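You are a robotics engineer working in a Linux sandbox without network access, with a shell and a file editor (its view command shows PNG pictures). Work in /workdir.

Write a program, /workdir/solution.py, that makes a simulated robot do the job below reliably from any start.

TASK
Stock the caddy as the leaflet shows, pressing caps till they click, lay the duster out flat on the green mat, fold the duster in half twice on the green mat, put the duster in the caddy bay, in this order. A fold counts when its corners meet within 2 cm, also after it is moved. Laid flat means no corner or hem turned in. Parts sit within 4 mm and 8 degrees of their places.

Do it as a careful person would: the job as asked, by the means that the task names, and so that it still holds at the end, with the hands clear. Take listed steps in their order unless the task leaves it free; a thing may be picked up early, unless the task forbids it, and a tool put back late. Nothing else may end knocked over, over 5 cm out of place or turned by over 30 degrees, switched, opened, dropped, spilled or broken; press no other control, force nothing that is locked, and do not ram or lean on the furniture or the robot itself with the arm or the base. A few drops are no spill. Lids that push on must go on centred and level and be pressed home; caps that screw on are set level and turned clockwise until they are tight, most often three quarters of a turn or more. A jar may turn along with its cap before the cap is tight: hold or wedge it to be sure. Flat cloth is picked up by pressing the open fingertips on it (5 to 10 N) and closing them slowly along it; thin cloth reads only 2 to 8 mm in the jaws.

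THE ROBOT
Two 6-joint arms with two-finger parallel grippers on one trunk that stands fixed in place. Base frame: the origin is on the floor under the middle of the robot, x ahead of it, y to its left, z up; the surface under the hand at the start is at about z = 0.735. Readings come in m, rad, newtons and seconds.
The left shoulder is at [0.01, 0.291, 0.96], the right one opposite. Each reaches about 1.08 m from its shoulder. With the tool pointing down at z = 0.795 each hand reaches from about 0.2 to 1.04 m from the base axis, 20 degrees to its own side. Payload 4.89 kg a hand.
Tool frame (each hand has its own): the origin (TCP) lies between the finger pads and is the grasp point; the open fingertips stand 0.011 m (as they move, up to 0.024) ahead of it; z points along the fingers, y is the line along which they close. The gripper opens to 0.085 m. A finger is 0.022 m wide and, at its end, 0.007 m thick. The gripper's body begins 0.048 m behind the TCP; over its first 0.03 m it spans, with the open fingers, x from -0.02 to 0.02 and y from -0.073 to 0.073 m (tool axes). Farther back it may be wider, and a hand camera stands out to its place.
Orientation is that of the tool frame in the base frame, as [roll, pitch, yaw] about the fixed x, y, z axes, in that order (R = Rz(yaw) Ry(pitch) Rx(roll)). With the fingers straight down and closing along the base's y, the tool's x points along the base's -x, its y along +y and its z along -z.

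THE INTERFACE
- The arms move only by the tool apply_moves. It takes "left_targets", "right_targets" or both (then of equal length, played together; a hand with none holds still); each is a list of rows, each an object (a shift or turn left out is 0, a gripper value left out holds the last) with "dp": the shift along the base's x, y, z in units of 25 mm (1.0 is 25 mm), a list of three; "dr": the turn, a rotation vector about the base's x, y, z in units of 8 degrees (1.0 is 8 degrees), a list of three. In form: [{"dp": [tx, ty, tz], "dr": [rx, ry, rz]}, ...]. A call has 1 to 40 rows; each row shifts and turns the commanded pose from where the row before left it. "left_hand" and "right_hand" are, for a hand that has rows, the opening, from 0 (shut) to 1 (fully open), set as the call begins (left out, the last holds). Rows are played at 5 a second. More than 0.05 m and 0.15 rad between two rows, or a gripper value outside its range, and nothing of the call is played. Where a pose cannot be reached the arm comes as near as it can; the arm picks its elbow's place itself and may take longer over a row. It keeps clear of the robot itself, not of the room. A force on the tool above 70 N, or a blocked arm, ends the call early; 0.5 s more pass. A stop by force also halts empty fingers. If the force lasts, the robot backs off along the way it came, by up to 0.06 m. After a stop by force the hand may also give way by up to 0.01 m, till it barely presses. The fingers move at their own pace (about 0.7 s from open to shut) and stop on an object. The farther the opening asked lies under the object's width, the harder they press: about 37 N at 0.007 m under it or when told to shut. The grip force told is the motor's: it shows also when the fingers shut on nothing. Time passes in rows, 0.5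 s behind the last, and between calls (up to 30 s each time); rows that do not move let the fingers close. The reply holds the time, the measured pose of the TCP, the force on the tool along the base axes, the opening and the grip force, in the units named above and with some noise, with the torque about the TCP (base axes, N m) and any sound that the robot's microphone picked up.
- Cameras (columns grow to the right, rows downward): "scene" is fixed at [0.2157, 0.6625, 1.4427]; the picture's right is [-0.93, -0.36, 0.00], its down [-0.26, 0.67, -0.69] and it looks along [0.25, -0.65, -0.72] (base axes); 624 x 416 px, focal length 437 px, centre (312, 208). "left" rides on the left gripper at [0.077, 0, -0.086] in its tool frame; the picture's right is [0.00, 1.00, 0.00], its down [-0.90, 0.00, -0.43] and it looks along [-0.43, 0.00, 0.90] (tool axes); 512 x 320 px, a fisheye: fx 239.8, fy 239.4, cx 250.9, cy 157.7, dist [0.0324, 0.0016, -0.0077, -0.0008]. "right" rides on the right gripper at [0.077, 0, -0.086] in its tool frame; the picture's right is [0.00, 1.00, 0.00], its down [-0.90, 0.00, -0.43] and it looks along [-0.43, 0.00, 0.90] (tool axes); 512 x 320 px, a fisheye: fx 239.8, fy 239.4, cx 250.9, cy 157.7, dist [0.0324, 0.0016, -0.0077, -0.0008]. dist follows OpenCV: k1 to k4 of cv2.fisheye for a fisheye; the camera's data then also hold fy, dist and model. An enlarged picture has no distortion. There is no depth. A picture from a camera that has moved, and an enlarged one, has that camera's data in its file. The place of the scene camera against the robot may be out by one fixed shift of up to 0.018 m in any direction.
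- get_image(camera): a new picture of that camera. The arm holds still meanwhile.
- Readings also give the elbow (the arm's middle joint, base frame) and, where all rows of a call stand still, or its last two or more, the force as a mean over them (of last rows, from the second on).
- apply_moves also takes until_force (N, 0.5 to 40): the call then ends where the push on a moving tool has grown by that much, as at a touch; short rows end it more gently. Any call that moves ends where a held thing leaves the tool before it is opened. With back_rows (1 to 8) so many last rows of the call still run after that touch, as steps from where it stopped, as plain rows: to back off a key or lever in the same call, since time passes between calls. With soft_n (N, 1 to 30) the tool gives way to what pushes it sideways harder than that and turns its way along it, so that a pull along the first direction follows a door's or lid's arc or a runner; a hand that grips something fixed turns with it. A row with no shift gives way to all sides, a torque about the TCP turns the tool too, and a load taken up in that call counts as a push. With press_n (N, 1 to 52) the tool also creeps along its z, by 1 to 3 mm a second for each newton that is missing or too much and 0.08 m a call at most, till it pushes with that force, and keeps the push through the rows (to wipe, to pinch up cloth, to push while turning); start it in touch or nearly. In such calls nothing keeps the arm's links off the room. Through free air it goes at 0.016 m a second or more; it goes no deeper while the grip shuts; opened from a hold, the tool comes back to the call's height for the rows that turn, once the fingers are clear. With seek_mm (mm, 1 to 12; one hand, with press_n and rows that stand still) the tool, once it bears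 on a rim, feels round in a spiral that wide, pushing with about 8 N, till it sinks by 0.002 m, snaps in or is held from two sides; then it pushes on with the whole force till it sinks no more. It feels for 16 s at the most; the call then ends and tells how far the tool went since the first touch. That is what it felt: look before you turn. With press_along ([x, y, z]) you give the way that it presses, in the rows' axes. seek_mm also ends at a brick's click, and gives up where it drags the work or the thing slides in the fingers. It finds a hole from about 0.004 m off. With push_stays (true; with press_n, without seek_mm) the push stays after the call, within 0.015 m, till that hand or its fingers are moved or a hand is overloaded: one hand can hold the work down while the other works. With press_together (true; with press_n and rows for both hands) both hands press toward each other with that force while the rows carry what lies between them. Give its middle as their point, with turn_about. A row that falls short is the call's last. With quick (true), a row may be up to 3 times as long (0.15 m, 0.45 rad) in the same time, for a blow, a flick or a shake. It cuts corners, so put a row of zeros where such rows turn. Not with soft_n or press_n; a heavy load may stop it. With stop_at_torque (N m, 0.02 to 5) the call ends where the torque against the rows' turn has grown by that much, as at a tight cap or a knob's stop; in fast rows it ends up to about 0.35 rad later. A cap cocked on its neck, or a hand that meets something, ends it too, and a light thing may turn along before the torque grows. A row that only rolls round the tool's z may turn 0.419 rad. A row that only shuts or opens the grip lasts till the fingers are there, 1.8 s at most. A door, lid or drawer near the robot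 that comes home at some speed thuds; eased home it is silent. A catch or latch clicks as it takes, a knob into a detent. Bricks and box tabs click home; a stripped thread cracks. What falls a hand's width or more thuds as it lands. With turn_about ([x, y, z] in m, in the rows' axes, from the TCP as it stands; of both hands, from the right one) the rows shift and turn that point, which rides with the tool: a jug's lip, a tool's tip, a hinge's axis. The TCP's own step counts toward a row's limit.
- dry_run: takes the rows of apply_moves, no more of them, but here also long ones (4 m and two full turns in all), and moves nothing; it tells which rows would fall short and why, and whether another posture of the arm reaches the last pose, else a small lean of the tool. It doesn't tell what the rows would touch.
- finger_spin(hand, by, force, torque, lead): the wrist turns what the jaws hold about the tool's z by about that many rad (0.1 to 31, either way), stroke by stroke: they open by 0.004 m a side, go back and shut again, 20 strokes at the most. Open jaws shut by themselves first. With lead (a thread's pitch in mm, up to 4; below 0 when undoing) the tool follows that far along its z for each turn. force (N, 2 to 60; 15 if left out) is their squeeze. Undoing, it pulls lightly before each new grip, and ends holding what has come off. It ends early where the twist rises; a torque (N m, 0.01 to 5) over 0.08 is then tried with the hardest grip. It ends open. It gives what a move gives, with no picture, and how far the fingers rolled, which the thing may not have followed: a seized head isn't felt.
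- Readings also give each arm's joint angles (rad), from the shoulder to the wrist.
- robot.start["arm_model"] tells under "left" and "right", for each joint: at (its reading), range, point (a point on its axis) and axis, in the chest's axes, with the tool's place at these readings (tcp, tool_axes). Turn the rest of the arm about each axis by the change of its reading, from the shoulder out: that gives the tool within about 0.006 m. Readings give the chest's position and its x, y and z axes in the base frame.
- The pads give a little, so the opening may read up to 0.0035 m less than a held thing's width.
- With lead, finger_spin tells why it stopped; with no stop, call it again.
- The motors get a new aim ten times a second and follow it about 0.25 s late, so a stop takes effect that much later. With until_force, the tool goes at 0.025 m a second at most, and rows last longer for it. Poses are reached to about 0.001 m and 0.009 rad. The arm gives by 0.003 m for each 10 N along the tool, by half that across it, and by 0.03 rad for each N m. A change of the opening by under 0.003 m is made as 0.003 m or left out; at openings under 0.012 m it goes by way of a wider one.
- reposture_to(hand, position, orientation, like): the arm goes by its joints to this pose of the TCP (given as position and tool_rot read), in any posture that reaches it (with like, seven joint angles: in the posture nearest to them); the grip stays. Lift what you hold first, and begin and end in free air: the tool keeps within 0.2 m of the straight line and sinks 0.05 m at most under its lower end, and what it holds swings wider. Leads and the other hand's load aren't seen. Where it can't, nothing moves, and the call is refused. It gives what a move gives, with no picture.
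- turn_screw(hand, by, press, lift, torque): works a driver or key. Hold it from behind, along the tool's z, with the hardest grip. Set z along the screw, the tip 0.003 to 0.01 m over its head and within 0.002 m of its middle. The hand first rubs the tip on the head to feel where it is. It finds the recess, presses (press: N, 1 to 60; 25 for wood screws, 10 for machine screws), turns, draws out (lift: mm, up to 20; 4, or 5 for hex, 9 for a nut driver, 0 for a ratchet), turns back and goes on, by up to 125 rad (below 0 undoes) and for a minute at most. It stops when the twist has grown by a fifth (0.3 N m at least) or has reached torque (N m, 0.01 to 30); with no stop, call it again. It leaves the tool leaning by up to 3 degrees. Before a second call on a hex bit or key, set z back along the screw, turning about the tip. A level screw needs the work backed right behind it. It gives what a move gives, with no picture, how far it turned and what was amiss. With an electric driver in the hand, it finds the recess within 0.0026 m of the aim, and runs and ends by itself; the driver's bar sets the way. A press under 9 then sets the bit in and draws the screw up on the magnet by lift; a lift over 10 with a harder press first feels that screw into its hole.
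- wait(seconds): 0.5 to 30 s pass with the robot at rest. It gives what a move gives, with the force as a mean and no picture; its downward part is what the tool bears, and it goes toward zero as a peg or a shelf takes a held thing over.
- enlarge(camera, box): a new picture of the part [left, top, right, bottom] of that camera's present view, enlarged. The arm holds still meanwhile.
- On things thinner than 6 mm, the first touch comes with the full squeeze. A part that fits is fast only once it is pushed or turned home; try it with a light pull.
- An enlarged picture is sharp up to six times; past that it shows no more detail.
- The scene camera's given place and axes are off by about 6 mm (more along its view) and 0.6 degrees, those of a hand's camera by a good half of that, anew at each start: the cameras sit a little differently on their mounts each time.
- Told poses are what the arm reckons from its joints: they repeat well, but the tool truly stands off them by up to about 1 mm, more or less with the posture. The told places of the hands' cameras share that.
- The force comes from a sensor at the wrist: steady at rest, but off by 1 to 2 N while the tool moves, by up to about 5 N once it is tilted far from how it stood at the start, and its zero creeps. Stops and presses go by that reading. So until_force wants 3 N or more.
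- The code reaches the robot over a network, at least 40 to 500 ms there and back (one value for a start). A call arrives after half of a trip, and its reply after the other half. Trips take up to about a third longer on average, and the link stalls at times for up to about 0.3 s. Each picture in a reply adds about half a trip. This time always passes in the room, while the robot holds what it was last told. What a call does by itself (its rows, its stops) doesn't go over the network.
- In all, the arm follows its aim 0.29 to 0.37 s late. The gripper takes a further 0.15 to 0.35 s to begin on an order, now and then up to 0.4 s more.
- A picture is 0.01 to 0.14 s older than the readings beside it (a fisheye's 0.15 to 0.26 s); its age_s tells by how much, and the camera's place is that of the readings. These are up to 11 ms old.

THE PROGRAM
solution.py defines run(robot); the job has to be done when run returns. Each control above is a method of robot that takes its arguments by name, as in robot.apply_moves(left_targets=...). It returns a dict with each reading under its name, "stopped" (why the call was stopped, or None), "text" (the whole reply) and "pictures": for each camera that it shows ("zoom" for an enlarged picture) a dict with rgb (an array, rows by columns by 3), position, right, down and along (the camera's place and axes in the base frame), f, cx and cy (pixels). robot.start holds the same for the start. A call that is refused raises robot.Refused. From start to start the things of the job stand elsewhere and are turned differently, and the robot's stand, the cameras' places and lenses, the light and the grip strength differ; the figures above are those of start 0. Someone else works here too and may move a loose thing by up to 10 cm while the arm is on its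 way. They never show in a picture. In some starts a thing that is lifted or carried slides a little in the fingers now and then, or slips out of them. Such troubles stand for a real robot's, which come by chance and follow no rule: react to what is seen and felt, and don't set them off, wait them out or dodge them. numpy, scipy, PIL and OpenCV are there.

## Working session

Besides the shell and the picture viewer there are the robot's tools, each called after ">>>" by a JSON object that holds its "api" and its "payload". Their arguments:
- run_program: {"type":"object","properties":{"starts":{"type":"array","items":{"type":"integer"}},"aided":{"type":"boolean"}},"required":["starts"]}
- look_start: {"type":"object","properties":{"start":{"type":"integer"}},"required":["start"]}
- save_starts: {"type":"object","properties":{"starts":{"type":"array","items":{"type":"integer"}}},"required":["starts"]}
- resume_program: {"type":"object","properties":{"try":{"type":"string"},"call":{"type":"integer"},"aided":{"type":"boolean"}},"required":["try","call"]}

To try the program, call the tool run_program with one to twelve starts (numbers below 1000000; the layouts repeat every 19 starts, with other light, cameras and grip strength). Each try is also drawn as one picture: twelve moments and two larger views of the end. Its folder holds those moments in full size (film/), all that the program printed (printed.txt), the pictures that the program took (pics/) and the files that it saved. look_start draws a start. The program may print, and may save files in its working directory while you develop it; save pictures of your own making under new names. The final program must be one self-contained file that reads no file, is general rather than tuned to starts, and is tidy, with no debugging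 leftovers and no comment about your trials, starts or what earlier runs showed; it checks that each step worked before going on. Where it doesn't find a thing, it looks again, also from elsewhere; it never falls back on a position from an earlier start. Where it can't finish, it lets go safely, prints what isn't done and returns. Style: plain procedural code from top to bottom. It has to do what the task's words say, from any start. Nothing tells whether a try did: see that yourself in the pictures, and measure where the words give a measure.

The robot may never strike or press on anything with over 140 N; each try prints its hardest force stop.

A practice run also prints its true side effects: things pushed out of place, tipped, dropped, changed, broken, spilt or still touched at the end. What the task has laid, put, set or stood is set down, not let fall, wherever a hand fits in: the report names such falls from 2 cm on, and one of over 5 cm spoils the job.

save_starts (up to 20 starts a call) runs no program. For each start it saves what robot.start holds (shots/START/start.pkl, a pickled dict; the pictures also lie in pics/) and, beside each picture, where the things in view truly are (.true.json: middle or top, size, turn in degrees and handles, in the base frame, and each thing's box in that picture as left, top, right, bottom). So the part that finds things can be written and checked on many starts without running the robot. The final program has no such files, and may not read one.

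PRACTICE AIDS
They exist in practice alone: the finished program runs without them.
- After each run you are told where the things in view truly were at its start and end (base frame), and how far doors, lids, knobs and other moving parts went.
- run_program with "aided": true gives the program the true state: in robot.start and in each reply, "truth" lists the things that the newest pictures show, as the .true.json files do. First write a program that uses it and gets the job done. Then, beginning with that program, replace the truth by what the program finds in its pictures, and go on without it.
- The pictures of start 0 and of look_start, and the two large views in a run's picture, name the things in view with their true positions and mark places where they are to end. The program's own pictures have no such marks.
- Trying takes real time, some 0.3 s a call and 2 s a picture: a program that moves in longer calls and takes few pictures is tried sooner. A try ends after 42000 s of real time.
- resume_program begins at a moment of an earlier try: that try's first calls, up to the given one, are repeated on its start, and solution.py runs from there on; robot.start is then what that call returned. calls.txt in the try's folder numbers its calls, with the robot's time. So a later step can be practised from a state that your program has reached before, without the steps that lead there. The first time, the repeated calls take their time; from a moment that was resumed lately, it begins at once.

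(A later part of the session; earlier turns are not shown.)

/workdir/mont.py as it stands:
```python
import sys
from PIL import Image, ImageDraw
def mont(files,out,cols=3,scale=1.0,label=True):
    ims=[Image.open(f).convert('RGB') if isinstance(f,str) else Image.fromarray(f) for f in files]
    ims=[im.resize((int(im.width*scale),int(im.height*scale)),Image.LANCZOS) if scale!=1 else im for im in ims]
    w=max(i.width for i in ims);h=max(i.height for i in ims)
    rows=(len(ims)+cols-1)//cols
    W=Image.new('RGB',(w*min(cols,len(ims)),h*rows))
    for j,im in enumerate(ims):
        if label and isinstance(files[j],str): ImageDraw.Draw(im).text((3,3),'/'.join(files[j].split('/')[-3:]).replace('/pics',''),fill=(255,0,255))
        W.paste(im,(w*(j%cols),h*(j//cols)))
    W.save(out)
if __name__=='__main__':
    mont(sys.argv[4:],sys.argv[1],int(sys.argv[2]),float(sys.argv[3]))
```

```bash
cd /workdir && cat src/p1_base.py
```

```text
"""Stock the cleaning caddy, spread the duster, fold it twice and put it in the caddy bay.

A hand's pose is six numbers: the TCP (x, y, z), the yaw of the tool, and its lean, a level
vector that points where the fingers point and is as long as their angle from straight down.
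"""
import cv2
import numpy as np
from scipy import ndimage
from scipy.optimize import least_squares
from scipy.spatial import ConvexHull
from scipy.spatial.transform import Rotation

TABLE = 0.735
OPEN = 0.085
CLEAR = 0.93
UP = np.array([0.0, 0.0, 1.0])
SIDE = {"left": 1, "right": -1}
OTHER = {"left": "right", "right": "left"}
DOWN = np.diag([-1.0, 1.0, -1.0])
LENS = np.array([0.077, 0.0, -0.086])
LENS_AXES = np.array([[0.0, -0.903, -0.43], [1.0, 0.0, 0.0], [0.0, -0.43, 0.903]])

# Hue from and to, in degrees, and the least and most saturation.
PAINTS = {"red": (345, 17, 0.45, 2), "orange": (17, 30, 0.62, 2), "brown": (25, 41, 0.42, 0.75),
          "yellow": (38, 64, 0.55, 2), "green": (78, 122, 0.40, 2), "mat": (112, 160, 0.17, 0.45),
          "teal": (160, 198, 0.25, 2), "blue": (198, 240, 0.20, 2)}

bot = {}


# ---------------------------------------------------------------- geometry

def heading(angle):
    return np.array([np.cos(angle), np.sin(angle), 0.0])


def bearing(vector):
    return np.arctan2(vector[1], vector[0])


def spin(angle):
    return Rotation.from_rotvec([0.0, 0.0, angle]).as_matrix()


def wrap(angle, period=2 * np.pi):
    return (angle + period / 2) % period - period / 2


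def length(vector):
    return np.linalg.norm(vector, axis=-1)


def unit(vector):
    return vector / (length(vector)[..., None] + 1e-12)


def at_height(point, z):
    return np.array([point[0], point[1], z])


def pose(point, yaw=0.0, lean=0.0, toward=None):
    """The fingers lean toward the bearing given, or else away from the hand's camera."""
    way = heading(yaw if toward is None else toward)
    return np.array([*point, yaw, lean * way[0], lean * way[1]])


def shifted(start, shift):
    return start + np.array([*shift, 0.0, 0.0, 0.0])


def raised(where, z):
    return np.array([where[0], where[1], z, *where[3:]])


def tool_axes(where):
    return Rotation.from_rotvec([where[5], -where[4], 0.0]).as_matrix() @ spin(where[3]) @ DOWN


def pose_from(point, axes, near):
    """The pose with these tool axes, its yaw counted so as to lie near the one given."""
    lean = unit(axes[:2, 2]) * np.arccos(np.clip(-axes[2, 2], -1, 1))
    twist = Rotation.from_rotvec([lean[1], -lean[0], 0.0]).as_matrix().T @ axes @ DOWN
    return np.array([*point, near + wrap(bearing(twist[:, 0]) - near), *lean])


def carried(where, point, goal, turn):
    """The pose at which a point that rides with the tool is at the goal, after a turn by that rotation vector."""
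    turning = Rotation.from_rotvec(turn).as_matrix()
    return pose_from(goal + turning @ (where[:3] - point), turning @ tool_axes(where), where[3] + turn[2])


def fingertips(where):
    return where[:3] + 0.024 * tool_axes(where)[:, 2]


def on_tips(point, yaw, lean):
    """The pose at which the shut fingertips are at the point."""
    where = np.array([0.0, 0.0, 0.0, yaw, lean[0], lean[1]])
    return shifted(where, point - fingertips(where))


# ---------------------------------------------------------------- readings and moves

def here(hand):
    now = bot["now"]
    axes = Rotation.from_euler("xyz", now[hand + "_tool_rot"]).as_matrix()
    joints = now[hand + "_joint angles"]
    return pose_from(now[hand + "_position"], axes, SIDE[hand] * (joints[6] - joints[0]))


def gap(hand):
    return bot["now"][hand + "_gripper_width"]


def force(hand):
    return np.array(bot["now"][hand + "_force"])


def easy_yaw(hand, point):
    """The yaw at which the wrist stands in the middle of its range."""
    reach = point[:2] - shoulder(hand)[:2]
    return bearing(reach) + SIDE[hand] * np.arcsin(min(1.0, 0.13 / length(reach)))


def rows_through(start, path):
    rows = []
    for before, after in zip([start, *path], path):
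        turn = Rotation.from_matrix(tool_axes(after) @ tool_axes(before).T).as_rotvec()
        rows.append({"dp": ((after[:3] - before[:3]) / 0.025).tolist(),
                     "dr": (turn / np.radians(8)).tolist()})
    return rows


def play(paths, jaws=None, **options):
    """Run the hands through lists of poses; returns why they were stopped, or None."""
    rows = {hand: rows_through(here(hand), path) for hand, path in paths.items()}
    for hand, opening in (jaws or {}).items():
        options[hand + "_hand"] = float(np.clip(opening / OPEN, 0, 1))
    count = len(next(iter(rows.values())))
    calls = -(-count // 40)
    for k in range(calls):
        part = slice(k * count // calls, (k + 1) * count // calls)
        targets = {hand + "_targets": rows[hand][part] for hand in rows}
        bot["now"] = bot["robot"].apply_moves(**targets, **options)
        bot["clicks"] += sum(line.startswith("heard") and ("snap" in line or "click" in line)
                             for line in bot["now"]["text"].splitlines())
        stopped = bot["now"]["stopped"]
        if stopped and ("passed its limit" in stopped or "blocked" in stopped):
            raise RuntimeError("an arm ran into something")
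        if stopped:
            return stopped
    return None


def line(starts, goals, step=0.045, turn=0.13, ease=0.0):
    """Straight paths of equal length; ease, up to 1, softens their start and end."""
    need = max(max(length(goals[h][:3] - starts[h][:3]) / step,
                   (abs(goals[h][3] - starts[h][3]) + length(goals[h][4:] - starts[h][4:])) / turn)
               for h in goals)
    count = max(1, int(np.ceil(need * (1 + ease))))
    share = np.arange(1, count + 1) / count
    share = share - ease * np.sin(2 * np.pi * share) / (2 * np.pi)
    return {h: [starts[h] + s * (goals[h] - starts[h]) for s in share] for h in goals}


def route(stops, **pace):
    """One path through several sets of goals."""
    starts = {hand: here(hand) for hand in stops[0]}
    paths = {hand: [] for hand in starts}
    for goals in stops:
        for hand, part in line(starts, goals, **pace).items():
            paths[hand] += part
        starts = goals
    return paths


def move(*stops, jaws=None, **pace):
    """Go through the goals; False if something left the fingers on the way."""
    if play(route(stops, **pace), jaws):
        return False
    for _ in range(2):
        if max(length(here(hand)[:3] - goal[:3]) for hand, goal in stops[-1].items()) < 0.015:
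            return True
        play(route(stops[-1:], step=0.02))
    raise RuntimeError("a hand can't get to where it is needed")


def short_hands(*stops):
    paths = route(stops, step=0.25, turn=0.6)
    targets = {hand + "_targets": rows_through(here(hand), paths[hand]) for hand in paths}
    text = bot["robot"].dry_run(**targets)["text"]
    if "every row is in reach" in text:
        return []
    return [hand for hand in paths if hand + " hand would" in text] or list(paths)


def reachable(*stops):
    return not short_hands(*stops)


def shoulder(hand):
    return np.array([0.06, 0.42 * SIDE[hand], 0.96])


def eased(hand, where, level_pads):
    """The pose leaning a little more, so that a far wrist comes nearer and one at the body moves off."""
    wrist = where[:3] - 0.26 * tool_axes(where)[:, 2]
    change = np.zeros(3)
    if length(wrist - shoulder(hand)) > 0.80:
        change = unit(at_height(wrist - shoulder(hand), 0.0))
    elif wrist[0] < 0.36:
        change = heading(np.pi)
    if level_pads:
        change = heading(where[3]) * np.sign(change @ heading(where[3]))
    return on_tips(fingertips(where), where[3], where[4:] + 0.1 * change[:2])


def within_reach(*stops, level_pads=False):
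    """The goals, with the hands leaning as they must to get there; None if no lean will do."""
    for _ in range(5 if level_pads else 9):
        short = short_hands(*stops)
        if not short:
            return stops
        stops = [{hand: eased(hand, where, level_pads) if hand in short else where for hand, where in goals.items()}
                 for goals in stops]
    return None


def stay(hands, rows=2, jaws=None, **options):
    return play({hand: [here(hand)] * rows for hand in hands}, jaws, **options)


def set_jaws(jaws):
    stay(list(jaws), 2, jaws)


def feel(goals, newtons, step=0.005):
    """Creep toward the goals; True if something was met on the way."""
    return play(route([goals], step=step), until_force=newtons) is not None


def parked(hand):
    return pose([0.46, 0.50 * SIDE[hand] + 0.08, 1.10])


def park(*hands):
    """Rise clear of everything on the table, then go aside."""
    lifted = {hand: here(hand) for hand in hands}
    for where in lifted.values():
        where[2] = max(where[2], 0.95)
    move(lifted, {hand: parked(hand) for hand in hands})


# ---------------------------------------------------------------- cameras

def corrected(view, mount):
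    """The view with its camera shifted and turned by mount, in the tool's axes."""
    told = np.array([view["right"], view["down"], view["along"]]).T
    return dict(view, origin=view["position"] + view["tool"] @ mount[:3],
                axes=Rotation.from_rotvec(view["tool"] @ mount[3:]).as_matrix() @ told)


def project(view, points):
    x, y, z = np.moveaxis((points - view["origin"]) @ view["axes"], -1, 0)
    if view.get("model") != "fisheye":
        z = np.maximum(z, 1e-4)
        return np.stack([view["cx"] + view["f"] * x / z, view["cy"] + view["f"] * y / z], -1)
    off = np.hypot(x, y) + 1e-12
    angle = np.arctan2(off, z)
    scale = angle * np.polyval([*view["dist"][::-1], 1.0], angle ** 2) / off
    return np.stack([view["cx"] + view["f"] * x * scale, view["cy"] + view["fy"] * y * scale], -1)


def look(hand, point, size):
    """An enlarged picture of a field of that size round the point."""
    where = here(hand)
    axes = tool_axes(where)
    lens = dict(bot["lens"][hand], origin=where[:3] + axes @ LENS, axes=axes @ LENS_AXES)
    half = min(158.0, lens["f"] * np.arctan(size / 2 / length(point - lens["origin"])))
    u, v = np.clip(project(lens, point), half, np.array([512, 320]) - half)
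    box = [float(edge) for edge in (u - half, v - half, u + half, v + half)]
    picture = bot["robot"].enlarge(camera=hand, box=box)["pictures"]["zoom"]
    view = dict(picture, tool=axes, size=size, colour=picture["rgb"].astype(np.float32) * bot["balance"][hand])
    log_view(view)
    return corrected(view, bot["mount"][hand])


def viewpoint(point, distance, yaw=0.0, slant=0.0, toward=None):
    """The pose from which the camera sees the point clear of the fingers, at that slant from above."""
    where = pose([0.0, 0.0, 0.0], yaw, slant, toward)
    where[4:] -= 0.15 * heading(yaw)[:2]
    where[:3] = point - tool_axes(where) @ (LENS + distance * np.array([-np.sin(0.15), 0.0, np.cos(0.15)]))
    return where


def go_and_face(hand, point, distance, yaw=0.0, slant=0.0, toward=None):
    """Rise, and go to that viewpoint or one like it that is in reach."""
    risen = raised(here(hand), max(CLEAR, here(hand)[2]))
    goals = [viewpoint(point, distance, yaw + turn, slant * share, toward)
             for share in (1.0, 0.6) for turn in (0.0, 0.7, -0.7, 1.4, -1.4)]
    goals += [viewpoint(point, distance, yaw, slant + more) for more in (0.3, 0.6)]
    goal = next((goal for goal in goals if reachable({hand: risen}, {hand: goal})), None)
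    if goal is not None:
        move({hand: risen}, {hand: goal})
        stay([hand], 1)


def look_from(hand, point, distance, yaw=0.0, slant=0.0, toward=None, field=0.74):
    """A picture from that viewpoint; field is its size as a share of the distance."""
    go_and_face(hand, point, distance, yaw, slant, toward)
    return look(hand, point, field * distance)


def sample(image, pixels):
    pixels = pixels.astype(np.float32)
    return cv2.remap(image, pixels[..., 0], pixels[..., 1], cv2.INTER_LINEAR)


def plan_view(view, centre, half, z, cell=0.001):
    """The picture laid out on a level plane: its colours, and the place of each cell."""
    steps = np.arange(half, -half, -cell)
    x, y = np.meshgrid(centre[0] + steps, centre[1] + steps, indexing="ij")
    places = np.stack([x, y, np.full_like(x, z)], -1)
    return sample(view["colour"], project(view, places)), places


def tint(colour):
    """Hue in degrees, saturation from 0 to 1, and brightness."""
    soft = cv2.GaussianBlur(colour, (3, 3), 0)
    return np.moveaxis(cv2.cvtColor(soft, cv2.COLOR_RGB2HSV), -1, 0)


def paint(colour, name):
    hue, saturation, brightness = tint(colour)
    if name == "black":
        return brightness < 0.3 * np.percentile(brightness, 90)
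    hue_from, hue_to, least, most = PAINTS[name]
    return ((hue - hue_from) % 360 < (hue_to - hue_from) % 360) & (least < saturation) & (saturation < most) & (brightness > 20)


def largest(mask):
    labels, count = ndimage.label(mask)
    if count == 0:
        return mask
    return labels == 1 + np.argmax(np.bincount(labels.ravel())[1:])


def on_level(view, pixel, z):
    """Where the line of sight through a pixel meets that height."""
    ray = view["axes"] @ [pixel[0] - view["cx"], pixel[1] - view["cy"], view["f"]]
    return view["origin"] + ray * (z - view["origin"][2]) / min(ray[2], -1e-6)
```

```bash
cd /workdir && cat src/p4_fold.py src/m_fold.py src/dev_head.py src/x_head.py
```

```text
# ---------------------------------------------------------------- smoothing and folding

def frame_of(rim):
    """Where the lines of the outline's four sides meet, anticlockwise."""
    marks = four_corners(rim)
    sides = [np.array_split(stretch_of(rim, a, b), 6) for a, b in zip(marks, np.roll(marks, -1))]
    starts, ends = (np.array([np.vstack(side[k:k + 2]).mean(0) for side in sides]) for k in (1, 3))
    ways, last_ways = unit(ends - starts), np.roll(unit(ends - starts), 1, axis=0)
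    return starts + ways * (cross(np.roll(starts, 1, axis=0) - starts, last_ways) / cross(ways, last_ways))[:, None]


def smooth_corner(corner, middle, lack):
    """Stroke a corner outward with the shut fingertips, just clear of the cloth that lies flat."""
    hand = "left" if corner[1] > middle[1] else "right"
    out = unit(corner - middle)
    first, last = (grip_across(corner - back * out, out, -SIDE[hand] * 0.6) for back in (lack + 0.005, -0.035))
    stops = within_reach(*({hand: where} for where in (raised(first, 0.88), first, last)))
    if not stops:
        return
    move(*stops[:2], jaws={hand: 0.045})
    feel({hand: raised(here(hand), 0.752)}, 3)
    low = shifted(here(hand), 0.0065 * UP)
    log("wipe", hand, round(lack, 3), here(hand)[2].round(4), force(hand))
    play(route([{hand: low}, {hand: raised(stops[2][hand], low[2])}], step=0.008))
    play(route([{hand: raised(stops[2][hand], 0.79)}], step=0.008))
    move({hand: raised(here(hand), 0.88)})


def midline(rim, way):
    """Of the two lines that halve the duster, the one nearer that way: its start, its end and its direction."""
    frame = frame_of(rim)
    halves = np.array([at_height(point, MAT_TOP) for point in (frame + np.roll(frame, 1, axis=0)) / 2])
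    ways = unit(halves - np.roll(halves, 2, axis=0))
    k = np.argmax(ways @ way)
    return halves[k - 2], halves[k], ways[k]


def lay_doubled(bites, way, end, tip):
    """Both hands hold the duster by its middle line, each with that much of it between the pads.

    Lift it with that line level, so that the halves hang together, and draw it out along the way to the end."""
    grips = {hand: here(hand) for hand in SIDE}
    crests = {hand: fingertips(grips[hand]) - bites[hand] * tool_axes(grips[hand])[:, 2] for hand in SIDE}
    middle = (crests["left"] + crests["right"]) / 2
    swing = wrap(bearing(way) + np.pi / 2 - bearing(crests["left"] - crests["right"]), np.pi)

    def held(spot, height, swung=1.0, tipped=0.0):
        turn = Rotation.from_rotvec(tipped * tip * np.cross(UP, way)) * Rotation.from_rotvec(swung * swing * UP)
        return {hand: carried(grips[hand], crests[hand],
                              at_height(spot + spin(swung * swing) @ (crests[hand] - middle),
                                        MAT_TOP + max(height, 0.009 + bites[hand] * np.cos(tip))), turn.as_rotvec())
                for hand in SIDE}

    stops = within_reach(held(middle, 0.175, 0.0), held(end - 0.17 * way, 0.175), held(end - 0.16 * way, 0.15),
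                         held(end - 0.10 * way, 0.11, 1.0, 0.3), held(end - 0.008 * way, 0.035, 1.0, 1.0), held(end, 0.0, 1.0, 1.0))
    if not stops or not move(*stops[:2], step=0.012):
        return False
    log_truth("hangs", "right")
    log("gaps", gap("left"), gap("right"))
    return move(*stops[2:], step=0.012)


def slip_off(hands, way, run=0.04):
    """Open the fingers and draw them off the fold level, which tips it over flat."""
    set_jaws({hand: gap(hand) + 0.012 for hand in hands})
    away = {hand: shifted(here(hand), run * way + 0.004 * UP) for hand in hands}
    play(route([away, {hand: shifted(away[hand], 0.06 * UP) for hand in hands}], step=0.012))


def fold_once(rim):
    """Pinch the middles of the left and right hems, and lay the duster down doubled with its fold at the far side."""
    ahead = heading(bot["mat"]["yaw"])
    right_end, left_end, leftward = midline(rim, np.cross(UP, ahead))
    spots = {"left": left_end - 0.02 * leftward, "right": right_end + 0.02 * leftward}
    end = mat_point(np.clip(0.55 - bot["mat"]["centre"][0], 0.0, 0.08), 0.0)
    done = (pinch({hand: pose(spots[hand] + 0.036 * UP, bearing(leftward) - np.pi * (hand == "left")) for hand in SIDE})
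            and lay_doubled({"left": 0.018, "right": 0.018}, ahead, end, 0.5))
    slip_off(list(SIDE), ahead)
    return done


def fold_again(rim):
    """The right hand lifts the middle of the fold, which raises a ridge in both layers; the left one takes its other end."""
    ahead = heading(bot["mat"]["yaw"])
    hem, fold, inward = midline(rim, ahead)
    rightward = np.cross(ahead, UP)
    move({"left": parked("left")})
    if not pinch({"right": pose(fold - 0.009 * inward + 0.043 * UP, bearing(inward) + np.pi)}, 0.04, 2):
        return False
    clamp = pose(hem + 0.047 * inward + 0.05 * UP, bearing(inward))
    move({"right": shifted(here("right"), 0.05 * UP + 0.03 * inward)}, step=0.01)
    move({"left": raised(clamp, 0.88)}, {"left": clamp}, jaws={"left": 0.06})
    for width, drop in ((0.034, 0.0), (0.024, 0.003), (0.015, 0.007), (0.0, 0.009)):
        play({"left": [shifted(clamp, -drop * UP)]}, {"left": width})
    stay(["left"], 3)
    log("gaps", gap("left"), gap("right"))
    log_picture("peek", look("left", fingertips(here("left")), 0.12)["rgb"][::-1, ::-1])
    done = lay_doubled({"left": 0.034, "right": 0.014}, rightward, mat_point(np.clip(0.475 - bot["mat"]["centre"][0], -0.05, 0.0), -0.10), 0.7)
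    slip_off(list(SIDE), rightward)
    return done


def take_packet(rim):
    """Slide one finger of the leaning right hand under the middle of the second fold and close on it."""
    _, nose, way = midline(rim, heading(bot["mat"]["yaw"] - np.pi / 2))
    tip = 0.8
    across = np.sin(tip) * UP - np.cos(tip) * way

    def under(reach, opening, height):
        return {"right": on_tips(nose - reach * way + height * UP + opening / 2 * across, bearing(way) + np.pi / 2, -tip * way)}

    move({"left": parked("left")})
    move(under(-0.03, 0.03, 0.13), under(-0.02, 0.03, 0.02), jaws={"right": 0.03})
    feel(under(-0.02, 0.03, -0.005), 3)
    height = here("right")[2] - under(0.0, 0.03, 0.0)["right"][2] + 0.0015
    log("height", round(height, 4), force("right"))
    move(under(-0.02, 0.03, height), under(0.016, 0.03, height), step=0.005)
    log_picture("peek", look("right", fingertips(here("right")), 0.12)["rgb"][::-1, ::-1])
    for opening, rise in ((0.02, 0.002), (0.01, 0.004), (0.0, 0.004)):
        play(route([under(0.016, opening, height + rise)]), {"right": opening})
    stay(["right"], 3)
    log("nose", gap("right"), force("right"))
    log_picture("peek", look("right", fingertips(here("right")), 0.12)["rgb"][::-1, ::-1])
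    return nose, way


def close_view(spot):
    spot = at_height(spot, MAT_TOP)
    move({hand: raised(here(hand), max(0.90, here(hand)[2])) for hand in SIDE},
         {"left": viewpoint(spot, 0.42), "right": parked("right")}, jaws={"left": OPEN})
    stay(["left"], 1)
    rim = duster_outline(look("left", spot, 0.40), spot, MAT_TOP + 0.004)
    log_truth("view", None)
    frame = frame_of(rim)
    log("frame", length(frame - np.roll(frame, 1, axis=0)).round(3))
    return rim
def run(robot):
    robot = setup(robot)
    try:
        rim = view_duster(); lies_flat(rim)
        log(fold_once(rim)); rim = close_view(mat_point(0, 0)); spread_log("one")
        log(fold_again(rim)); rim = close_view(mat_point(0, -0.03)); spread_log("two")
        nose, way = take_packet(rim); g = here("right")
        bay = np.array(TRUTH["caddy bay"]["top"]); inw = heading(bearing(way) + wrap(np.radians(TRUTH["caddy bay"]["yaw"]) - bearing(way), np.pi / 2))
        sw = wrap(bearing(inw) - bearing(way))
        def at(p, s=1.0): return {"right": carried(g, nose + 0.012 * UP, p, s * sw * UP)}
        move(at(nose + 0.05 * UP, 0), at(bay - 0.11 * inw + 0.05 * UP), at(bay + 0.05 * inw + 0.05 * UP), at(bay + 0.072 * inw + 0.03 * UP), step=0.012)
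        log_picture("peek", look("right", fingertips(here("right")), 0.2)["rgb"][::-1, ::-1])
        set_jaws({"right": 0.014}); move({"right": shifted(here("right"), -0.05 * tool_axes(here("right"))[:, 2])}, step=0.01)
        close_view(bay); spread_log("bay")
    except Exception:
        log(traceback.format_exc()[-600:])
import os, time, pickle, traceback
_log = open("log.txt", "a"); _t0 = time.time(); _n = [0]
def log(*a): print(f"[{bot['now']['t']:.0f} w{time.time()-_t0:.0f} c{_n[0]}]", *a, file=_log, flush=True)
def log_picture(name, colour): cv2.imwrite(f"{name}_{_n[0]:03d}.png", np.clip(colour, 0, 255).astype(np.uint8)[..., ::-1])
TAG = [""]
def log_view(view):
    d = {k: v for k, v in view.items() if k not in ("rgb", "colour")}
    d["png"] = cv2.imencode(".png", view["rgb"])[1]; d["tag"] = TAG[0]; d["truth"] = dict(TRUTH); d["now"] = {k: v for k, v in bot["now"].items() if k.startswith(("left_", "right_"))}
    d["mount"] = dict(bot["mount"]); d["balance"] = dict(bot["balance"])
    os.makedirs("views", exist_ok=True); pickle.dump(d, open(f"views/{_n[0]:03d}.pkl", "wb"))
TRUTH = {}
def log_truth(tag, hand):
    if not TRUTH: return
    if hand: bot["robot"].get_image(camera="scene")
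    d = TRUTH.get("duster")
    if d:
        k = np.array(d["own_corners"])
        log(" T", tag, d["lies_open"], d["top_z"], np.round((k - (here(hand)[:3] if hand else 0)) * 1000).astype(int).tolist())
TN = {'bottle':'cleaner bottle','tube':'swab tube','brush':'dusting brush','blower':'air blower'}
def log_error(name, item):
    t = TRUTH.get(TN.get(name, name))
    if t: log(" T err", ((middle_of(item) - t["centre"]) * 1000).round(1), t["tilt"])
def log_caddy(name):
    t = TRUTH.get("caddy bay")
    if t: log(" T caddy", ((bot["caddy"]["place"] - t["top"]) * 1000).round(1)[:2], np.degrees(wrap(bearing(bot["caddy"]["axes"][:, 0]) - np.radians(t["yaw"] + 90))).round(1))
def log_held(name, held):
    t = TRUTH.get(TN.get(name, name))
    if t: log(" T held", ((np.array(t["centre"]) - middle_of(held)) @ tool_axes(here("right")) * 1000).round(1), t["tilt"])
def log_placed(name):
    if not TRUTH: return
    bot["robot"].get_image(camera="right"); t = TRUTH.get(TN.get(name, name))
    log(" T placed", name, ((np.array(t["centre"]) - socket_point(name)) @ bot["caddy"]["axes"] * 1000).round(1), t["tilt"])
def startno(): return int(os.getcwd().split("start")[-1].split("_")[0])
class Spy:
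    def __init__(s, r):
        s.r = r; s.start = r.start; s.Refused = r.Refused; s.seen(r.start)
    def seen(s, got):
        for t in got.get("truth") or []: TRUTH[t["name"]] = t
    def __getattr__(s, name):
        def call(**k):
            got = getattr(s.r, name)(**k); _n[0] += 1; s.seen(got)
            if got.get("stopped") and "as was asked" not in got["stopped"]: log("STOP", got["stopped"][:260])
            if name == "dry_run":
                if "every row" not in got["text"]: log("DRY", got["text"][:140])
            elif name not in ("enlarge", "get_image"):
                for l in got["text"].split("\n"):
                    if not l.startswith(("t:", "left_", "right_", "chest", "stopped", "left joints allow", "right joints allow", "stops so far")): log("TXT", l[:220])
            return got
        return call
def begin(robot):
    robot = Spy(robot)
    lens = {h: robot.start["pictures"].get(h) or robot.get_image(camera=h)["pictures"][h] for h in SIDE}
    bot.update(robot=robot, now=robot.start if "left_position" in robot.start else robot.r.wait(seconds=0.5), lens=lens,
               survey=[], clicks=0, stocked=[], mount={h: np.zeros(6) for h in SIDE}, balance={h: np.ones(3, np.float32) for h in SIDE})
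    return robot
def log_stop(attempt):
    if attempt >= bot.get("most", 99): raise RuntimeError("enough")
CAL = {18: ([0.00311, 0.00152, -0.00999, 0.00363, 0.00712, -0.0039], [0.968, 1, 1.053], [0.653, 0.187], 87.2),
       0: ([-0.00022, 0.00058, -0.00804, -2e-05, -0.00046, 0.00359], [0.983, 1, 1.019], [0.457, 0.171], 3.8),
       6: ([-0.0035, -0.00146, 0.00242, 0.00205, -0.00036, 0.00177], [0.957, 1, 1.013], [0.49, 0.339], 6.3)}
def setup(robot):
    robot = begin(robot); robot.get_image(camera="scene")
    mount, balance, spot, angle = CAL[startno()]
    bot["mount"]["left"] = np.array(mount); bot["balance"]["left"] = np.array(balance, np.float32)
    spot = at_height(spot, MAT_TOP)
    bot["mat"] = {"middle": spot, "centre": np.clip([0.52, 0.15, MAT_TOP], spot - [0.035, 0.03, 0.0], spot + [0.02, 0.0, 0.0]), "yaw": wrap(np.radians(angle), np.pi / 2)}
    return robot
def side_shot(name):
    c = np.array(TRUTH["duster"]["centre"]); p = bot["robot"].get_image(camera="scene")["pictures"]["scene"]
    u, v = project(dict(p, origin=p["position"], axes=np.array([p["right"], p["down"], p["along"]]).T), c)
    u, v = np.clip(u, 110, 514), np.clip(v, 90, 326)
    log_picture(name, bot["robot"].enlarge(camera="scene", box=[float(u - 110), float(v - 90), float(u + 110), float(v + 90)])["pictures"]["zoom"]["rgb"])
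def first_fold():
    rim = view_duster(); frame = frame_of(rim); middle = frame.mean(0)
    for corner in frame:
        lack = length(rim - corner).min()
        if lack > 0.009: smooth_corner(corner, middle, lack)
    rim = view_duster(); lies_flat(rim); assert area(rim) > 0.08
    yaw = bot["mat"]["yaw"]
    log(fold_along(*midlines(rim)[0], yaw - np.pi / 2, mat_point(0, -0.04)[:2], 1))
    slip_off(list(SIDE), yaw - np.pi / 2)
    return close_view(mat_point(0, 0.03))
def peek(spot, toward, name="peek"):
    v = look_from("left", at_height(spot, 0.75), 0.26, toward, 0.9, field=0.8); log_picture(name, v["rgb"])
def runno(): return int(os.path.basename(os.getcwd())[:3])
def spread_log(tag=""):
    k = np.array(TRUTH["duster"]["own_corners"]); d = length(k[:, None] - k[None])
    log(" SPREAD", tag, round(d.max() * 1000), [round(d[i, (i + 1) % 4] * 1000) for i in range(4)], np.round((k - k.mean(0)) * 1000).astype(int).tolist())
```

>>> {"api": "resume_program", "payload": {"try": "032_start0", "call": 189, "aided": true}}

```text
start 0: the program ran to its end; ended at 388 s after 41 calls; force stops 0; side effects: duster is still touched; picture: runs/044_start0/film.png
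truly, at the start (base frame, m): cleaning caddy middle [0.417, -0.156, 0.748], turned -88.0 degrees; cleaner bottle middle [0.706, -0.31, 0.779], turned -120.0 degrees; swab tube middle [0.391, -0.35, 0.77], turned -94.0 degrees; dusting brush middle [0.513, -0.306, 0.775], turned -5.0 degrees; air blower middle [0.398, -0.481, 0.787], turned 50.0 degrees; bottle cap middle [0.591, -0.359, 0.747], turned 0.0 degrees; tube cap middle [0.521, -0.357, 0.745], turned -156.0 degrees; brush cap middle [0.323, -0.324, 0.749], turned 140.0 degrees; duster middle [0.694, -0.178, 0.755], its own corners [[0.612, -0.231, 0.739], [0.607, -0.146, 0.741], [0.744, -0.201, 0.755], [0.746, -0.27, 0.736]], 21% lying open; green mat top [0.458, 0.171, 0.737], turned -86.0 degrees; caddy bay top [0.393, -0.156, 0.741], turned -88.0 degrees; radio housing middle [0.563, -0.574, 0.795], turned -86.0 degrees; short antenna middle [0.628, -0.499, 0.784], turned 94.0 degrees; channel knob middle [0.46, -0.531, 0.745], turned 94.0 degrees; antenna holder middle [0.628, -0.499, 0.747], turned -86.0 degrees; volume knob middle [0.435, -0.612, 0.743], turned 94.0 degrees
truly, at the end (base frame, m): cleaning caddy middle [0.417, -0.156, 0.748], turned -88.0 degrees; cleaner bottle middle [0.706, -0.31, 0.779], turned -120.0 degrees; swab tube middle [0.391, -0.35, 0.77], turned -94.0 degrees; dusting brush middle [0.513, -0.306, 0.775], turned -5.0 degrees; air blower middle [0.398, -0.481, 0.787], turned 50.0 degrees; bottle cap middle [0.591, -0.359, 0.747], turned 0.0 degrees; tube cap middle [0.521, -0.357, 0.745], turned -156.0 degrees; brush cap middle [0.323, -0.324, 0.749], turned 140.0 degrees; duster middle [0.504, 0.153, 0.753], its own corners [[0.442, 0.038, 0.743], [0.429, 0.258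, 0.744], [0.422, 0.269, 0.738], [0.451, 0.043, 0.743]], 42% lying open; green mat top [0.458, 0.171, 0.737], turned -86.0 degrees; caddy bay top [0.393, -0.156, 0.741], turned -88.0 degrees; leaflet middle [0.796, 0.153, 0.868], turned -86.0 degrees; red tape gun middle [0.407, 0.482, 0.764], turned 14.0 degrees
truly, parts that move: spares carton right top flap turns from 90 (shut) to 0 (open) degrees: -0 at the start, -0 to -0 on the way, -0 at the end; spares carton right wall turns from 90 (shut) to 0 (open) degrees: 2 at the start, 2 to 2 on the way, 2 at the end; spares carton back top flap turns from 90 (shut) to 0 (open) degrees: 0 at the start, 0 to 0 on the way, 0 at the end
```

```bash
cd /workdir && cat src/p3_cloth.py
```

```text
# ---------------------------------------------------------------- seeing the mat and the duster

CLOTH = 0.296
MAT_TOP = 0.737


def mat_point(along, across, z=MAT_TOP):
    return at_height(bot["mat"]["centre"], z) + spin(bot["mat"]["yaw"]) @ [along, across, 0.0]


def locate_mat():
    for x, y in ((0.55, 0.22), (0.50, 0.05), (0.60, 0.40), (0.40, 0.22)):
        spot = np.array([x, y, MAT_TOP])
        for _ in range(2):
            colour, places = plan_view(look_from("left", spot, 0.55, field=1.15), spot, 0.36, MAT_TOP, 0.002)
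            green = largest(ndimage.binary_opening(paint(colour, "mat"), iterations=3))
            log_picture("mat", colour * (1 - 0.5 * green[..., None]))
            if green.sum() < 5000:
                break
            centre, sides, angle = cv2.minAreaRect((places[green][:, :2] * 1000).astype(np.float32))
            spot = at_height(np.array(centre) / 1000, MAT_TOP)
            log("mat", spot.round(3), np.round(sides), round(angle, 1))
            if 385 < min(sides) and max(sides) < 440:
                handy = np.clip([0.52, 0.15, MAT_TOP], spot - [0.035, 0.03, 0.0], spot + [0.02, 0.0, 0.0])
                bot["mat"] = {"middle": spot, "centre": handy, "yaw": wrap(np.radians(angle), np.pi / 2)}
                return
    raise RuntimeError("the green mat is not to be seen")


def duster_outline(view, centre, z=MAT_TOP + 0.002):
    """The duster's outline on a level plane, anticlockwise with a point every millimetre."""
    colour, places = plan_view(view, centre, 0.30, z)
    mask = ndimage.binary_fill_holes(largest(ndimage.binary_opening(paint(colour, "yellow"), iterations=2)))
    log_picture("plan", colour)
    if mask.sum() < 4000:
        return None
    cells = max(cv2.findContours(mask.astype(np.uint8), cv2.RETR_EXTERNAL, cv2.CHAIN_APPROX_NONE)[0], key=len)[:, 0]
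    rim = ndimage.gaussian_filter1d(places[cells[:, 1], cells[:, 0], :2], 1.2, axis=0, mode="wrap")
    if area(rim) < 0:
        rim = rim[::-1]
    rim = np.vstack([rim, rim[:1]])
    run = np.concatenate([[0.0], np.cumsum(length(np.diff(rim, axis=0)))])
    marks = np.arange(0.0, run[-1], 0.001)
    return np.stack([np.interp(marks, run, rim[:, 0]), np.interp(marks, run, rim[:, 1])], -1)


def view_duster():
    """Both hands rise clear, and the left one looks down on the mat; returns the duster's outline."""
    centre = bot["mat"]["centre"]
    move({hand: raised(here(hand), max(0.90, here(hand)[2])) for hand in SIDE},
         {"left": viewpoint(centre, 0.55), "right": parked("right")}, jaws={"left": OPEN})
    stay(["left"], 1)
    rim = duster_outline(look("left", centre, 0.52), centre)
    log_truth("view", None)
    return rim


def cross(a, b):
    return a[..., 0] * b[..., 1] - a[..., 1] * b[..., 0]


def area(rim):
    return cross(rim, np.roll(rim, -1, axis=0)).sum() / 2


def rim_at(rim, mark):
    return rim[mark % len(rim)]


def stretch_of(rim, first, last):
    return rim_at(rim, np.arange(first, first + (last - first) % len(rim) + 1))


def bulge(points):
    return np.abs(cross(unit(points[-1] - points[0]), points - points[0])).max()


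def tip_at(rim, mark):
    """A tip of the outline: its point, its two arms, the angle between them and the way that halves it."""
    back, ahead = (unit(rim_at(rim, mark + 42 * sense) - rim_at(rim, mark + 6 * sense)) for sense in (-1, 1))
    angle = (bearing(back) - bearing(ahead)) % (2 * np.pi)
    return {"mark": mark, "point": rim[mark], "back": back, "ahead": ahead, "angle": angle,
            "inward": heading(bearing(ahead) + angle / 2)[:2]}


def tips_of(rim, arm=28):
    before, after = unit(rim - np.roll(rim, arm, axis=0)), unit(np.roll(rim, -arm, axis=0) - rim)
    turn = np.arctan2(cross(before, after), (before * after).sum(-1))
    marks = np.flatnonzero((turn > 0.7) & (turn == ndimage.maximum_filter1d(turn, 2 * arm, mode="wrap")))
    return [tip_at(rim, mark) for mark in marks]


def likely_edges(rim):
    """Pairs of tips that may be the two ends of one hem, the likeliest first."""
    found = []
    for first in tips_of(rim):
        for last in tips_of(rim):
            span, along = length(last["point"] - first["point"]), unit(last["point"] - first["point"])
            skews = np.arccos(np.clip([first["ahead"] @ along, -last["back"] @ along], -1, 1))
            oddness = np.abs(np.array([first["angle"], last["angle"]]) - np.pi / 2)
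            if 0.21 < span < 0.315 and skews.max() < 0.45 and oddness.min() < 0.35 and oddness.max() < 1.1:
                found.append((skews.sum() + oddness.sum() + 15 * abs(span - CLOTH) + 0.4 * along[1], first, last))
    found.sort(key=lambda entry: entry[0])
    log("edges", [(round(flaw, 2), a["point"].round(2), b["point"].round(2)) for flaw, a, b in found])
    return [(first, last) for _, first, last in found]


def four_corners(rim):
    """The marks of the outline's points nearest the corners of the rectangle round it, anticlockwise."""
    box = cv2.boxPoints(cv2.minAreaRect((rim * 1000).astype(np.float32))) / 1000.0
    if area(box) < 0:
        box = box[::-1]
    outward = unit(unit(box - np.roll(box, 1, axis=0)) + unit(box - np.roll(box, -1, axis=0)))
    return np.argmax(rim @ outward.T, axis=0)


def lies_flat(rim):
    marks = four_corners(rim)
    edges = [stretch_of(rim, a, b) for a, b in zip(marks, np.roll(marks, -1))]
    spans = [length(edge[-1] - edge[0]) for edge in edges]
    log("flat?", round(area(rim) / CLOTH ** 2, 3), np.round(spans, 3), np.round([bulge(e) for e in edges], 3))
    return (area(rim) > 0.93 * CLOTH ** 2 and min(spans) > CLOTH - 0.022
            and max(bulge(edge) for edge in edges) < 0.016)


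# ---------------------------------------------------------------- pinching and laying

def holds_cloth(hand):
    return 0.0006 < gap(hand) < 0.02


def pinch(goals, opening=0.04, layers=1):
    """Press the open fingertips on the cloth at these poses, close them along it by steps, and shut them clear of the table."""
    hands = sorted(goals, reverse=True)
    stops = within_reach({h: raised(goals[h], 0.88) for h in hands}, goals, level_pads=True)
    if not stops:
        return False
    move(*stops, jaws={h: opening for h in hands})
    trace = []
    try:
        for hand in hands:
            feel({hand: raised(here(hand), 0.752)}, 3)
        for width in np.linspace(opening, 0.006 + 0.004 * layers, 5):
            stay(hands, 2 if width == opening else 1, {h: width for h in hands}, press_n=5)
            trace.append([(round(gap(h) * 1000), round(force(h)[2]), round((here(h)[2] - 0.76) * 1e4)) for h in hands])
    except RuntimeError:
        move({h: shifted(here(h), 0.02 * UP) for h in hands})
        return False
    log("trace", str(list(zip(*trace))).replace(" ", ""))
    move({h: shifted(here(h), 0.004 * UP) for h in hands})
    set_jaws({h: 0.0 for h in hands})
    log("pinched", hands, [gap(h) for h in hands], [round(here(h)[2], 4) for h in hands])
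    return all(holds_cloth(h) for h in hands)


def let_go():
    """Open both hands and draw them off the cloth, back along the fingers and then up."""
    set_jaws({hand: max(0.02, gap(hand)) for hand in SIDE})
    away = {hand: shifted(here(hand), [*(-0.04 * unit(here(hand)[4:]) * (length(here(hand)[4:]) > 0.15)), 0.02]) for hand in SIDE}
    play(route([away, {hand: shifted(away[hand], 0.06 * UP) for hand in SIDE}], step=0.015))


def grip_across(spot, way, liked, z=0.772):
    """The pose for a pinch at the spot, with the fingers closing along that way and a yaw near the liked one."""
    return pose(at_height(spot, z), liked + wrap(bearing(way) + np.pi / 2 - liked, np.pi))


def stretch():
    """Draw the hands apart until the cloth between them is just taut; returns the span between the fingertips."""
    left, right = here("left"), here("right")
    way = unit(left[:3] - right[:3])
    feel({"left": shifted(left, way * (0.45 - length(left[:3] - right[:3])))}, 4)
    span = length(fingertips(here("left")) - fingertips(here("right"))) - 0.006
    log("span", round(span, 3), force("left"), force("right"), gap("left"), gap("right"))
    return span


def pair_poses(along, height, span, yaws, tip=0.42):
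    """Both hands side by side over the mat, leaning in toward each other and, by tip, back."""
    return {hand: on_tips(mat_point(along, side * span / 2, MAT_TOP + height), yaws[hand],
                          spin(bot["mat"]["yaw"]) @ [-tip, -side * 0.42, 0.0]) for hand, side in SIDE.items()}


def carry(*stops, **pace):
    """Move what the hands hold through the goals; False if they are out of reach or it slips."""
    stops = within_reach(*stops)
    return bool(stops) and move(*stops, **pace)


def lay_out(twists=(0.0, 0.0)):
    """Both hands hold the duster: lift it, pull it taut and draw it out over the mat from near to far.

    The left hand has turned by the twists when the duster hangs and when it lies, the right one the other way."""
    left, right = here("left"), here("right")
    span = length((left - right)[:2]) - 0.01
    turn = wrap(bot["mat"]["yaw"] + np.pi / 2 - bearing(left - right))
    hanging, lying = ({"left": left[3] + turn + twist, "right": right[3] + turn - twist} for twist in twists)
    if not carry({h: shifted(here(h), 0.05 * UP) for h in SIDE}, pair_poses(-0.10, 0.33, span, hanging, 0.2), step=0.03, ease=0.5):
        return
    span = stretch()
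    log_truth("stretched", "left")
    if holds_cloth("left") and holds_cloth("right") and carry(pair_poses(-0.22, 0.30, span, hanging), step=0.025, ease=1.0):
        stay(list(SIDE), 3)
        carry(pair_poses(-0.12, 0.225, span, hanging), pair_poses(0.075, 0.04, span, lying),
              pair_poses(0.125, 0.014, span, lying), step=0.02)


def trail_out(yaw):
    """Lower the hanging duster while drawing it across the mat; returns the way in which its lowest tip trails."""
    way = unit(mat_point(0.35, 0.94) - mat_point(0.0, 0.0))
    start = here("right")
    for back in (0.0, 0.05, 0.10):
        top, middle, low = (on_tips(mat_point(0.0, 0.0, MAT_TOP + height) + (run - back) * way, yaw, lean * way)
                            for run, height, lean in ((0.12, 0.385, 0.7), (-0.15, 0.255, 0.5), (-0.24, 0.17, 0.4)))
        risen = pose(at_height(0.7 * start + 0.3 * top, 1.20), (start[3] + yaw) / 2, 0.5, bearing(top[:3] - shoulder("right")))
        stops = within_reach(*({"right": where} for where in (shifted(start, 0.12 * UP), risen, top, middle, low)))
        if stops:
            break
    if stops and move(*stops[:3], step=0.035, ease=0.8):
        stay(["right"], 3)
        log_truth("hangs", "right")
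        if move(*stops[3:], step=0.02):
            return way
    return None


def take_trailing_hem():
    """Trail the duster over the mat until a corner shows at its end; the left hand pinches the hem near that."""
    centre = mat_point(0.0, -0.03)
    first = here("right")[3]
    sense = 1 if first < easy_yaw("right", centre) else -1
    for turn in (0.0, 1.4, 2.8):
        move({"left": parked("left")})
        way = trail_out(first + sense * turn)
        rim = None if way is None else duster_outline(look_from("left", centre, 0.42, -0.9, field=0.9), centre)
        log_truth("trails", "right")
        if rim is None:
            return False
        reach = (rim @ way[:2]).max()
        hems = [(bulge(hem) + 0.02 * abs(tip["angle"] - np.pi / 2) - 0.1 * hem[-1] @ way[:2], tip["mark"] + 55 * sense)
                for tip in tips_of(rim) if tip["point"] @ way[:2] > reach - 0.015 and abs(tip["angle"] - np.pi / 2) < 0.35
                for sense in (-1, 1) for hem in [rim_at(rim, tip["mark"] + sense * np.arange(4, 58))] if bulge(hem) < 0.004]
        log("hems", hems)
        if hems:
            hem = tip_at(rim, min(hems)[1] % len(rim))
            return pinch({"left": grip_across(hem["point"] + 0.017 * hem["inward"], hem["inward"], -0.6)})
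    return False


def open_by_trailing(rim, attempt):
    """Hang the duster up by one of its tips, and take it again near the corner that hangs lowest."""
    middle = rim.mean(0)
    tips = sorted(tips_of(rim), key=lambda tip: 0.03 * abs(tip["angle"] - np.pi / 2) - length(tip["point"] - middle)
                  + 0.3 * length(tip["point"] - shoulder("right")[:2]))
    spots = [(tip["point"] + 0.02 * tip["inward"], tip["inward"]) for tip in tips
             if length(tip["point"] - shoulder("right")[:2]) < 0.91][:2] + [(middle, heading(attempt))]
    spot, way = spots[attempt % len(spots)]
    move({"left": parked("left")})
    if pinch({"right": grip_across(spot, way, easy_yaw("right", spot), 0.80)}) and take_trailing_hem():
        lay_out()


def lay_by_edge(first, last):
    """Take the duster up by both ends of a hem and lay it out; False if the hands can't get at them."""
    along = unit(last["point"] - first["point"])
    turns_over = along @ heading(1.2)[:2] < 0
    tips = dict(zip(SIDE, (first, last) if turns_over else (last, first)))
    facing = bearing(tips["left"]["point"] - tips["right"]["point"]) - np.pi / 2
    opening, inset, slack = bot.get("variant", (0.04, 0.002, 0.012))
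    twists = (np.pi / 4, np.pi / 2) if turns_over else (-np.pi / 4, 0.0)
    grips = {hand: grip_across(tip["point"] + (opening / 2 + inset) * tip["inward"], tip["inward"],
                               facing - SIDE[hand] * (np.pi / 2 + twists[0])) for hand, tip in tips.items()}
    log("edge lay", "flip" if turns_over else "same", opening, inset, slack)
    if not within_reach({h: raised(grips[h], 0.88) for h in SIDE}, grips, level_pads=True):
        return False
    if pinch(grips, opening):
        lay_out(twists)
    return True


def spread_duster(rim):
    """Lay the duster flat on the mat; returns its outline."""
    trailings, before = 0, 0.0
    for attempt in range(12):
        share = area(rim) / CLOTH ** 2
        if not (share > min(0.7, max(0.4, before + 0.03)) and any(lay_by_edge(*edge) for edge in likely_edges(rim))):
            open_by_trailing(rim, trailings)
            trailings, share = trailings + 1, 0.0
        before = share
        log_truth("before release", "left")
        let_go()
        rim = view_duster()
        if rim is None:
            raise RuntimeError("the duster is lost")
        if lies_flat(rim):
            return rim
        log_stop(attempt)
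    raise RuntimeError("the duster does not lie flat")
```

```bash
cd /workdir && cut -c1-400 runs/044_start0/log.txt; ls runs/044_start0; cat show.sh; ./show.sh 3 0.6 044_start0
```

```text
[314 w47 c6]  T view 0.99 0.75 [[384, -43, 738], [355, 250, 740], [643, 274, 749], [664, -1, 739]]
[314 w47 c6] flat? 0.99 [0.291 0.29  0.277 0.289] [0.005 0.014 0.005 0.005]
[330 w99 c15] trace [((40,6,10),(31,6,21),(24,6,26),(16,7,27),(8,4,28)),((40,4,10),(31,13,20),(24,8,25),(16,5,28),(7,5,28))]
[332 w114 c17] pinched ['right', 'left'] [0.0024, 0.0024] [np.float64(0.7643), np.float64(0.7654)]
[338 w149 c20]  T hangs 0.1 0.906 [[16, -20, -155], [-25, 271, -157], [-9, 271, -157], [14, -11, -149]]
[338 w149 c20] gaps 0.0024 0.0024
[348 w202 c23] True
[354 w212 c26]  T view 0.51 0.751 [[417, -1, 745], [402, 293, 747], [399, 294, 738], [423, 6, 746]]
[354 w212 c26] frame [0.147 0.301 0.15  0.293]
[354 w212 c26]  SPREAD one 296 [294, 10, 289, 9] [[7, -149, 1], [-8, 145, 3], [-11, 146, -6], [13, -142, 2]]
[374 w273 c35] trace [((40,4,13),(31,6,23),(26,6,26),(19,6,31),(13,4,33))]
[381 w320 c37] pinched ['right'] [0.0069] [np.float64(0.7662)]
[383 w342 c39] TXT left hand out of reach, approached as far as the arm can: row 11 (row 11: the arm would meet the other arm; short by 0.015 m and 0.0 rad)
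[386 w346 c40] TXT left hand out of reach, approached as far as the arm can: row 1 (row 1: the arm would meet the other arm; short by 0.009 m and 0.0 rad)
[387 w349 c41] TXT left hand out of reach, approached as far as the arm can: row 1 (row 1: the arm would meet the other arm; short by 0.019 m and 0.0 rad)
[388 w349 c41] Traceback (most recent call last):
  File "solution.py", line 1497, in run
    log(fold_again(rim)); rim = close_view(mat_point(0, -0.03)); spread_log("two")
        ~~~~~~~~~~^^^^^
  File "solution.py", line 1356, in fold_again
    move({"left": raised(clamp, 0.88)}, {"left": clamp}, jaws={"left": 0.06})
    ~~~~^^^^^^^^^^^^^^^^^^^^^^^^^^^^^^^^^^^^^^^^^^^^^^^^^^^^^^^^^^^^^^^^^^^^^
  File "solution.py", line 185, in move
    raise RuntimeError("a hand can't get to where it is needed")
RuntimeError: a hand can't get to where it is needed

calls.txt
film
film.png
log.txt
pics
plan_006.png
plan_026.png
printed.txt
solution.py
views
#!/bin/bash
# show.sh cols scale RUN... : peeks and last plan of each run
c=$1; s=$2; shift 2; f=""
for r in "$@"; do f="$f $(ls runs/$r*/peek*.png 2>/dev/null) $(ls runs/$r*/plan*.png | tail -1)"; done
python3 mont.py v/b.png $c $s $f
```

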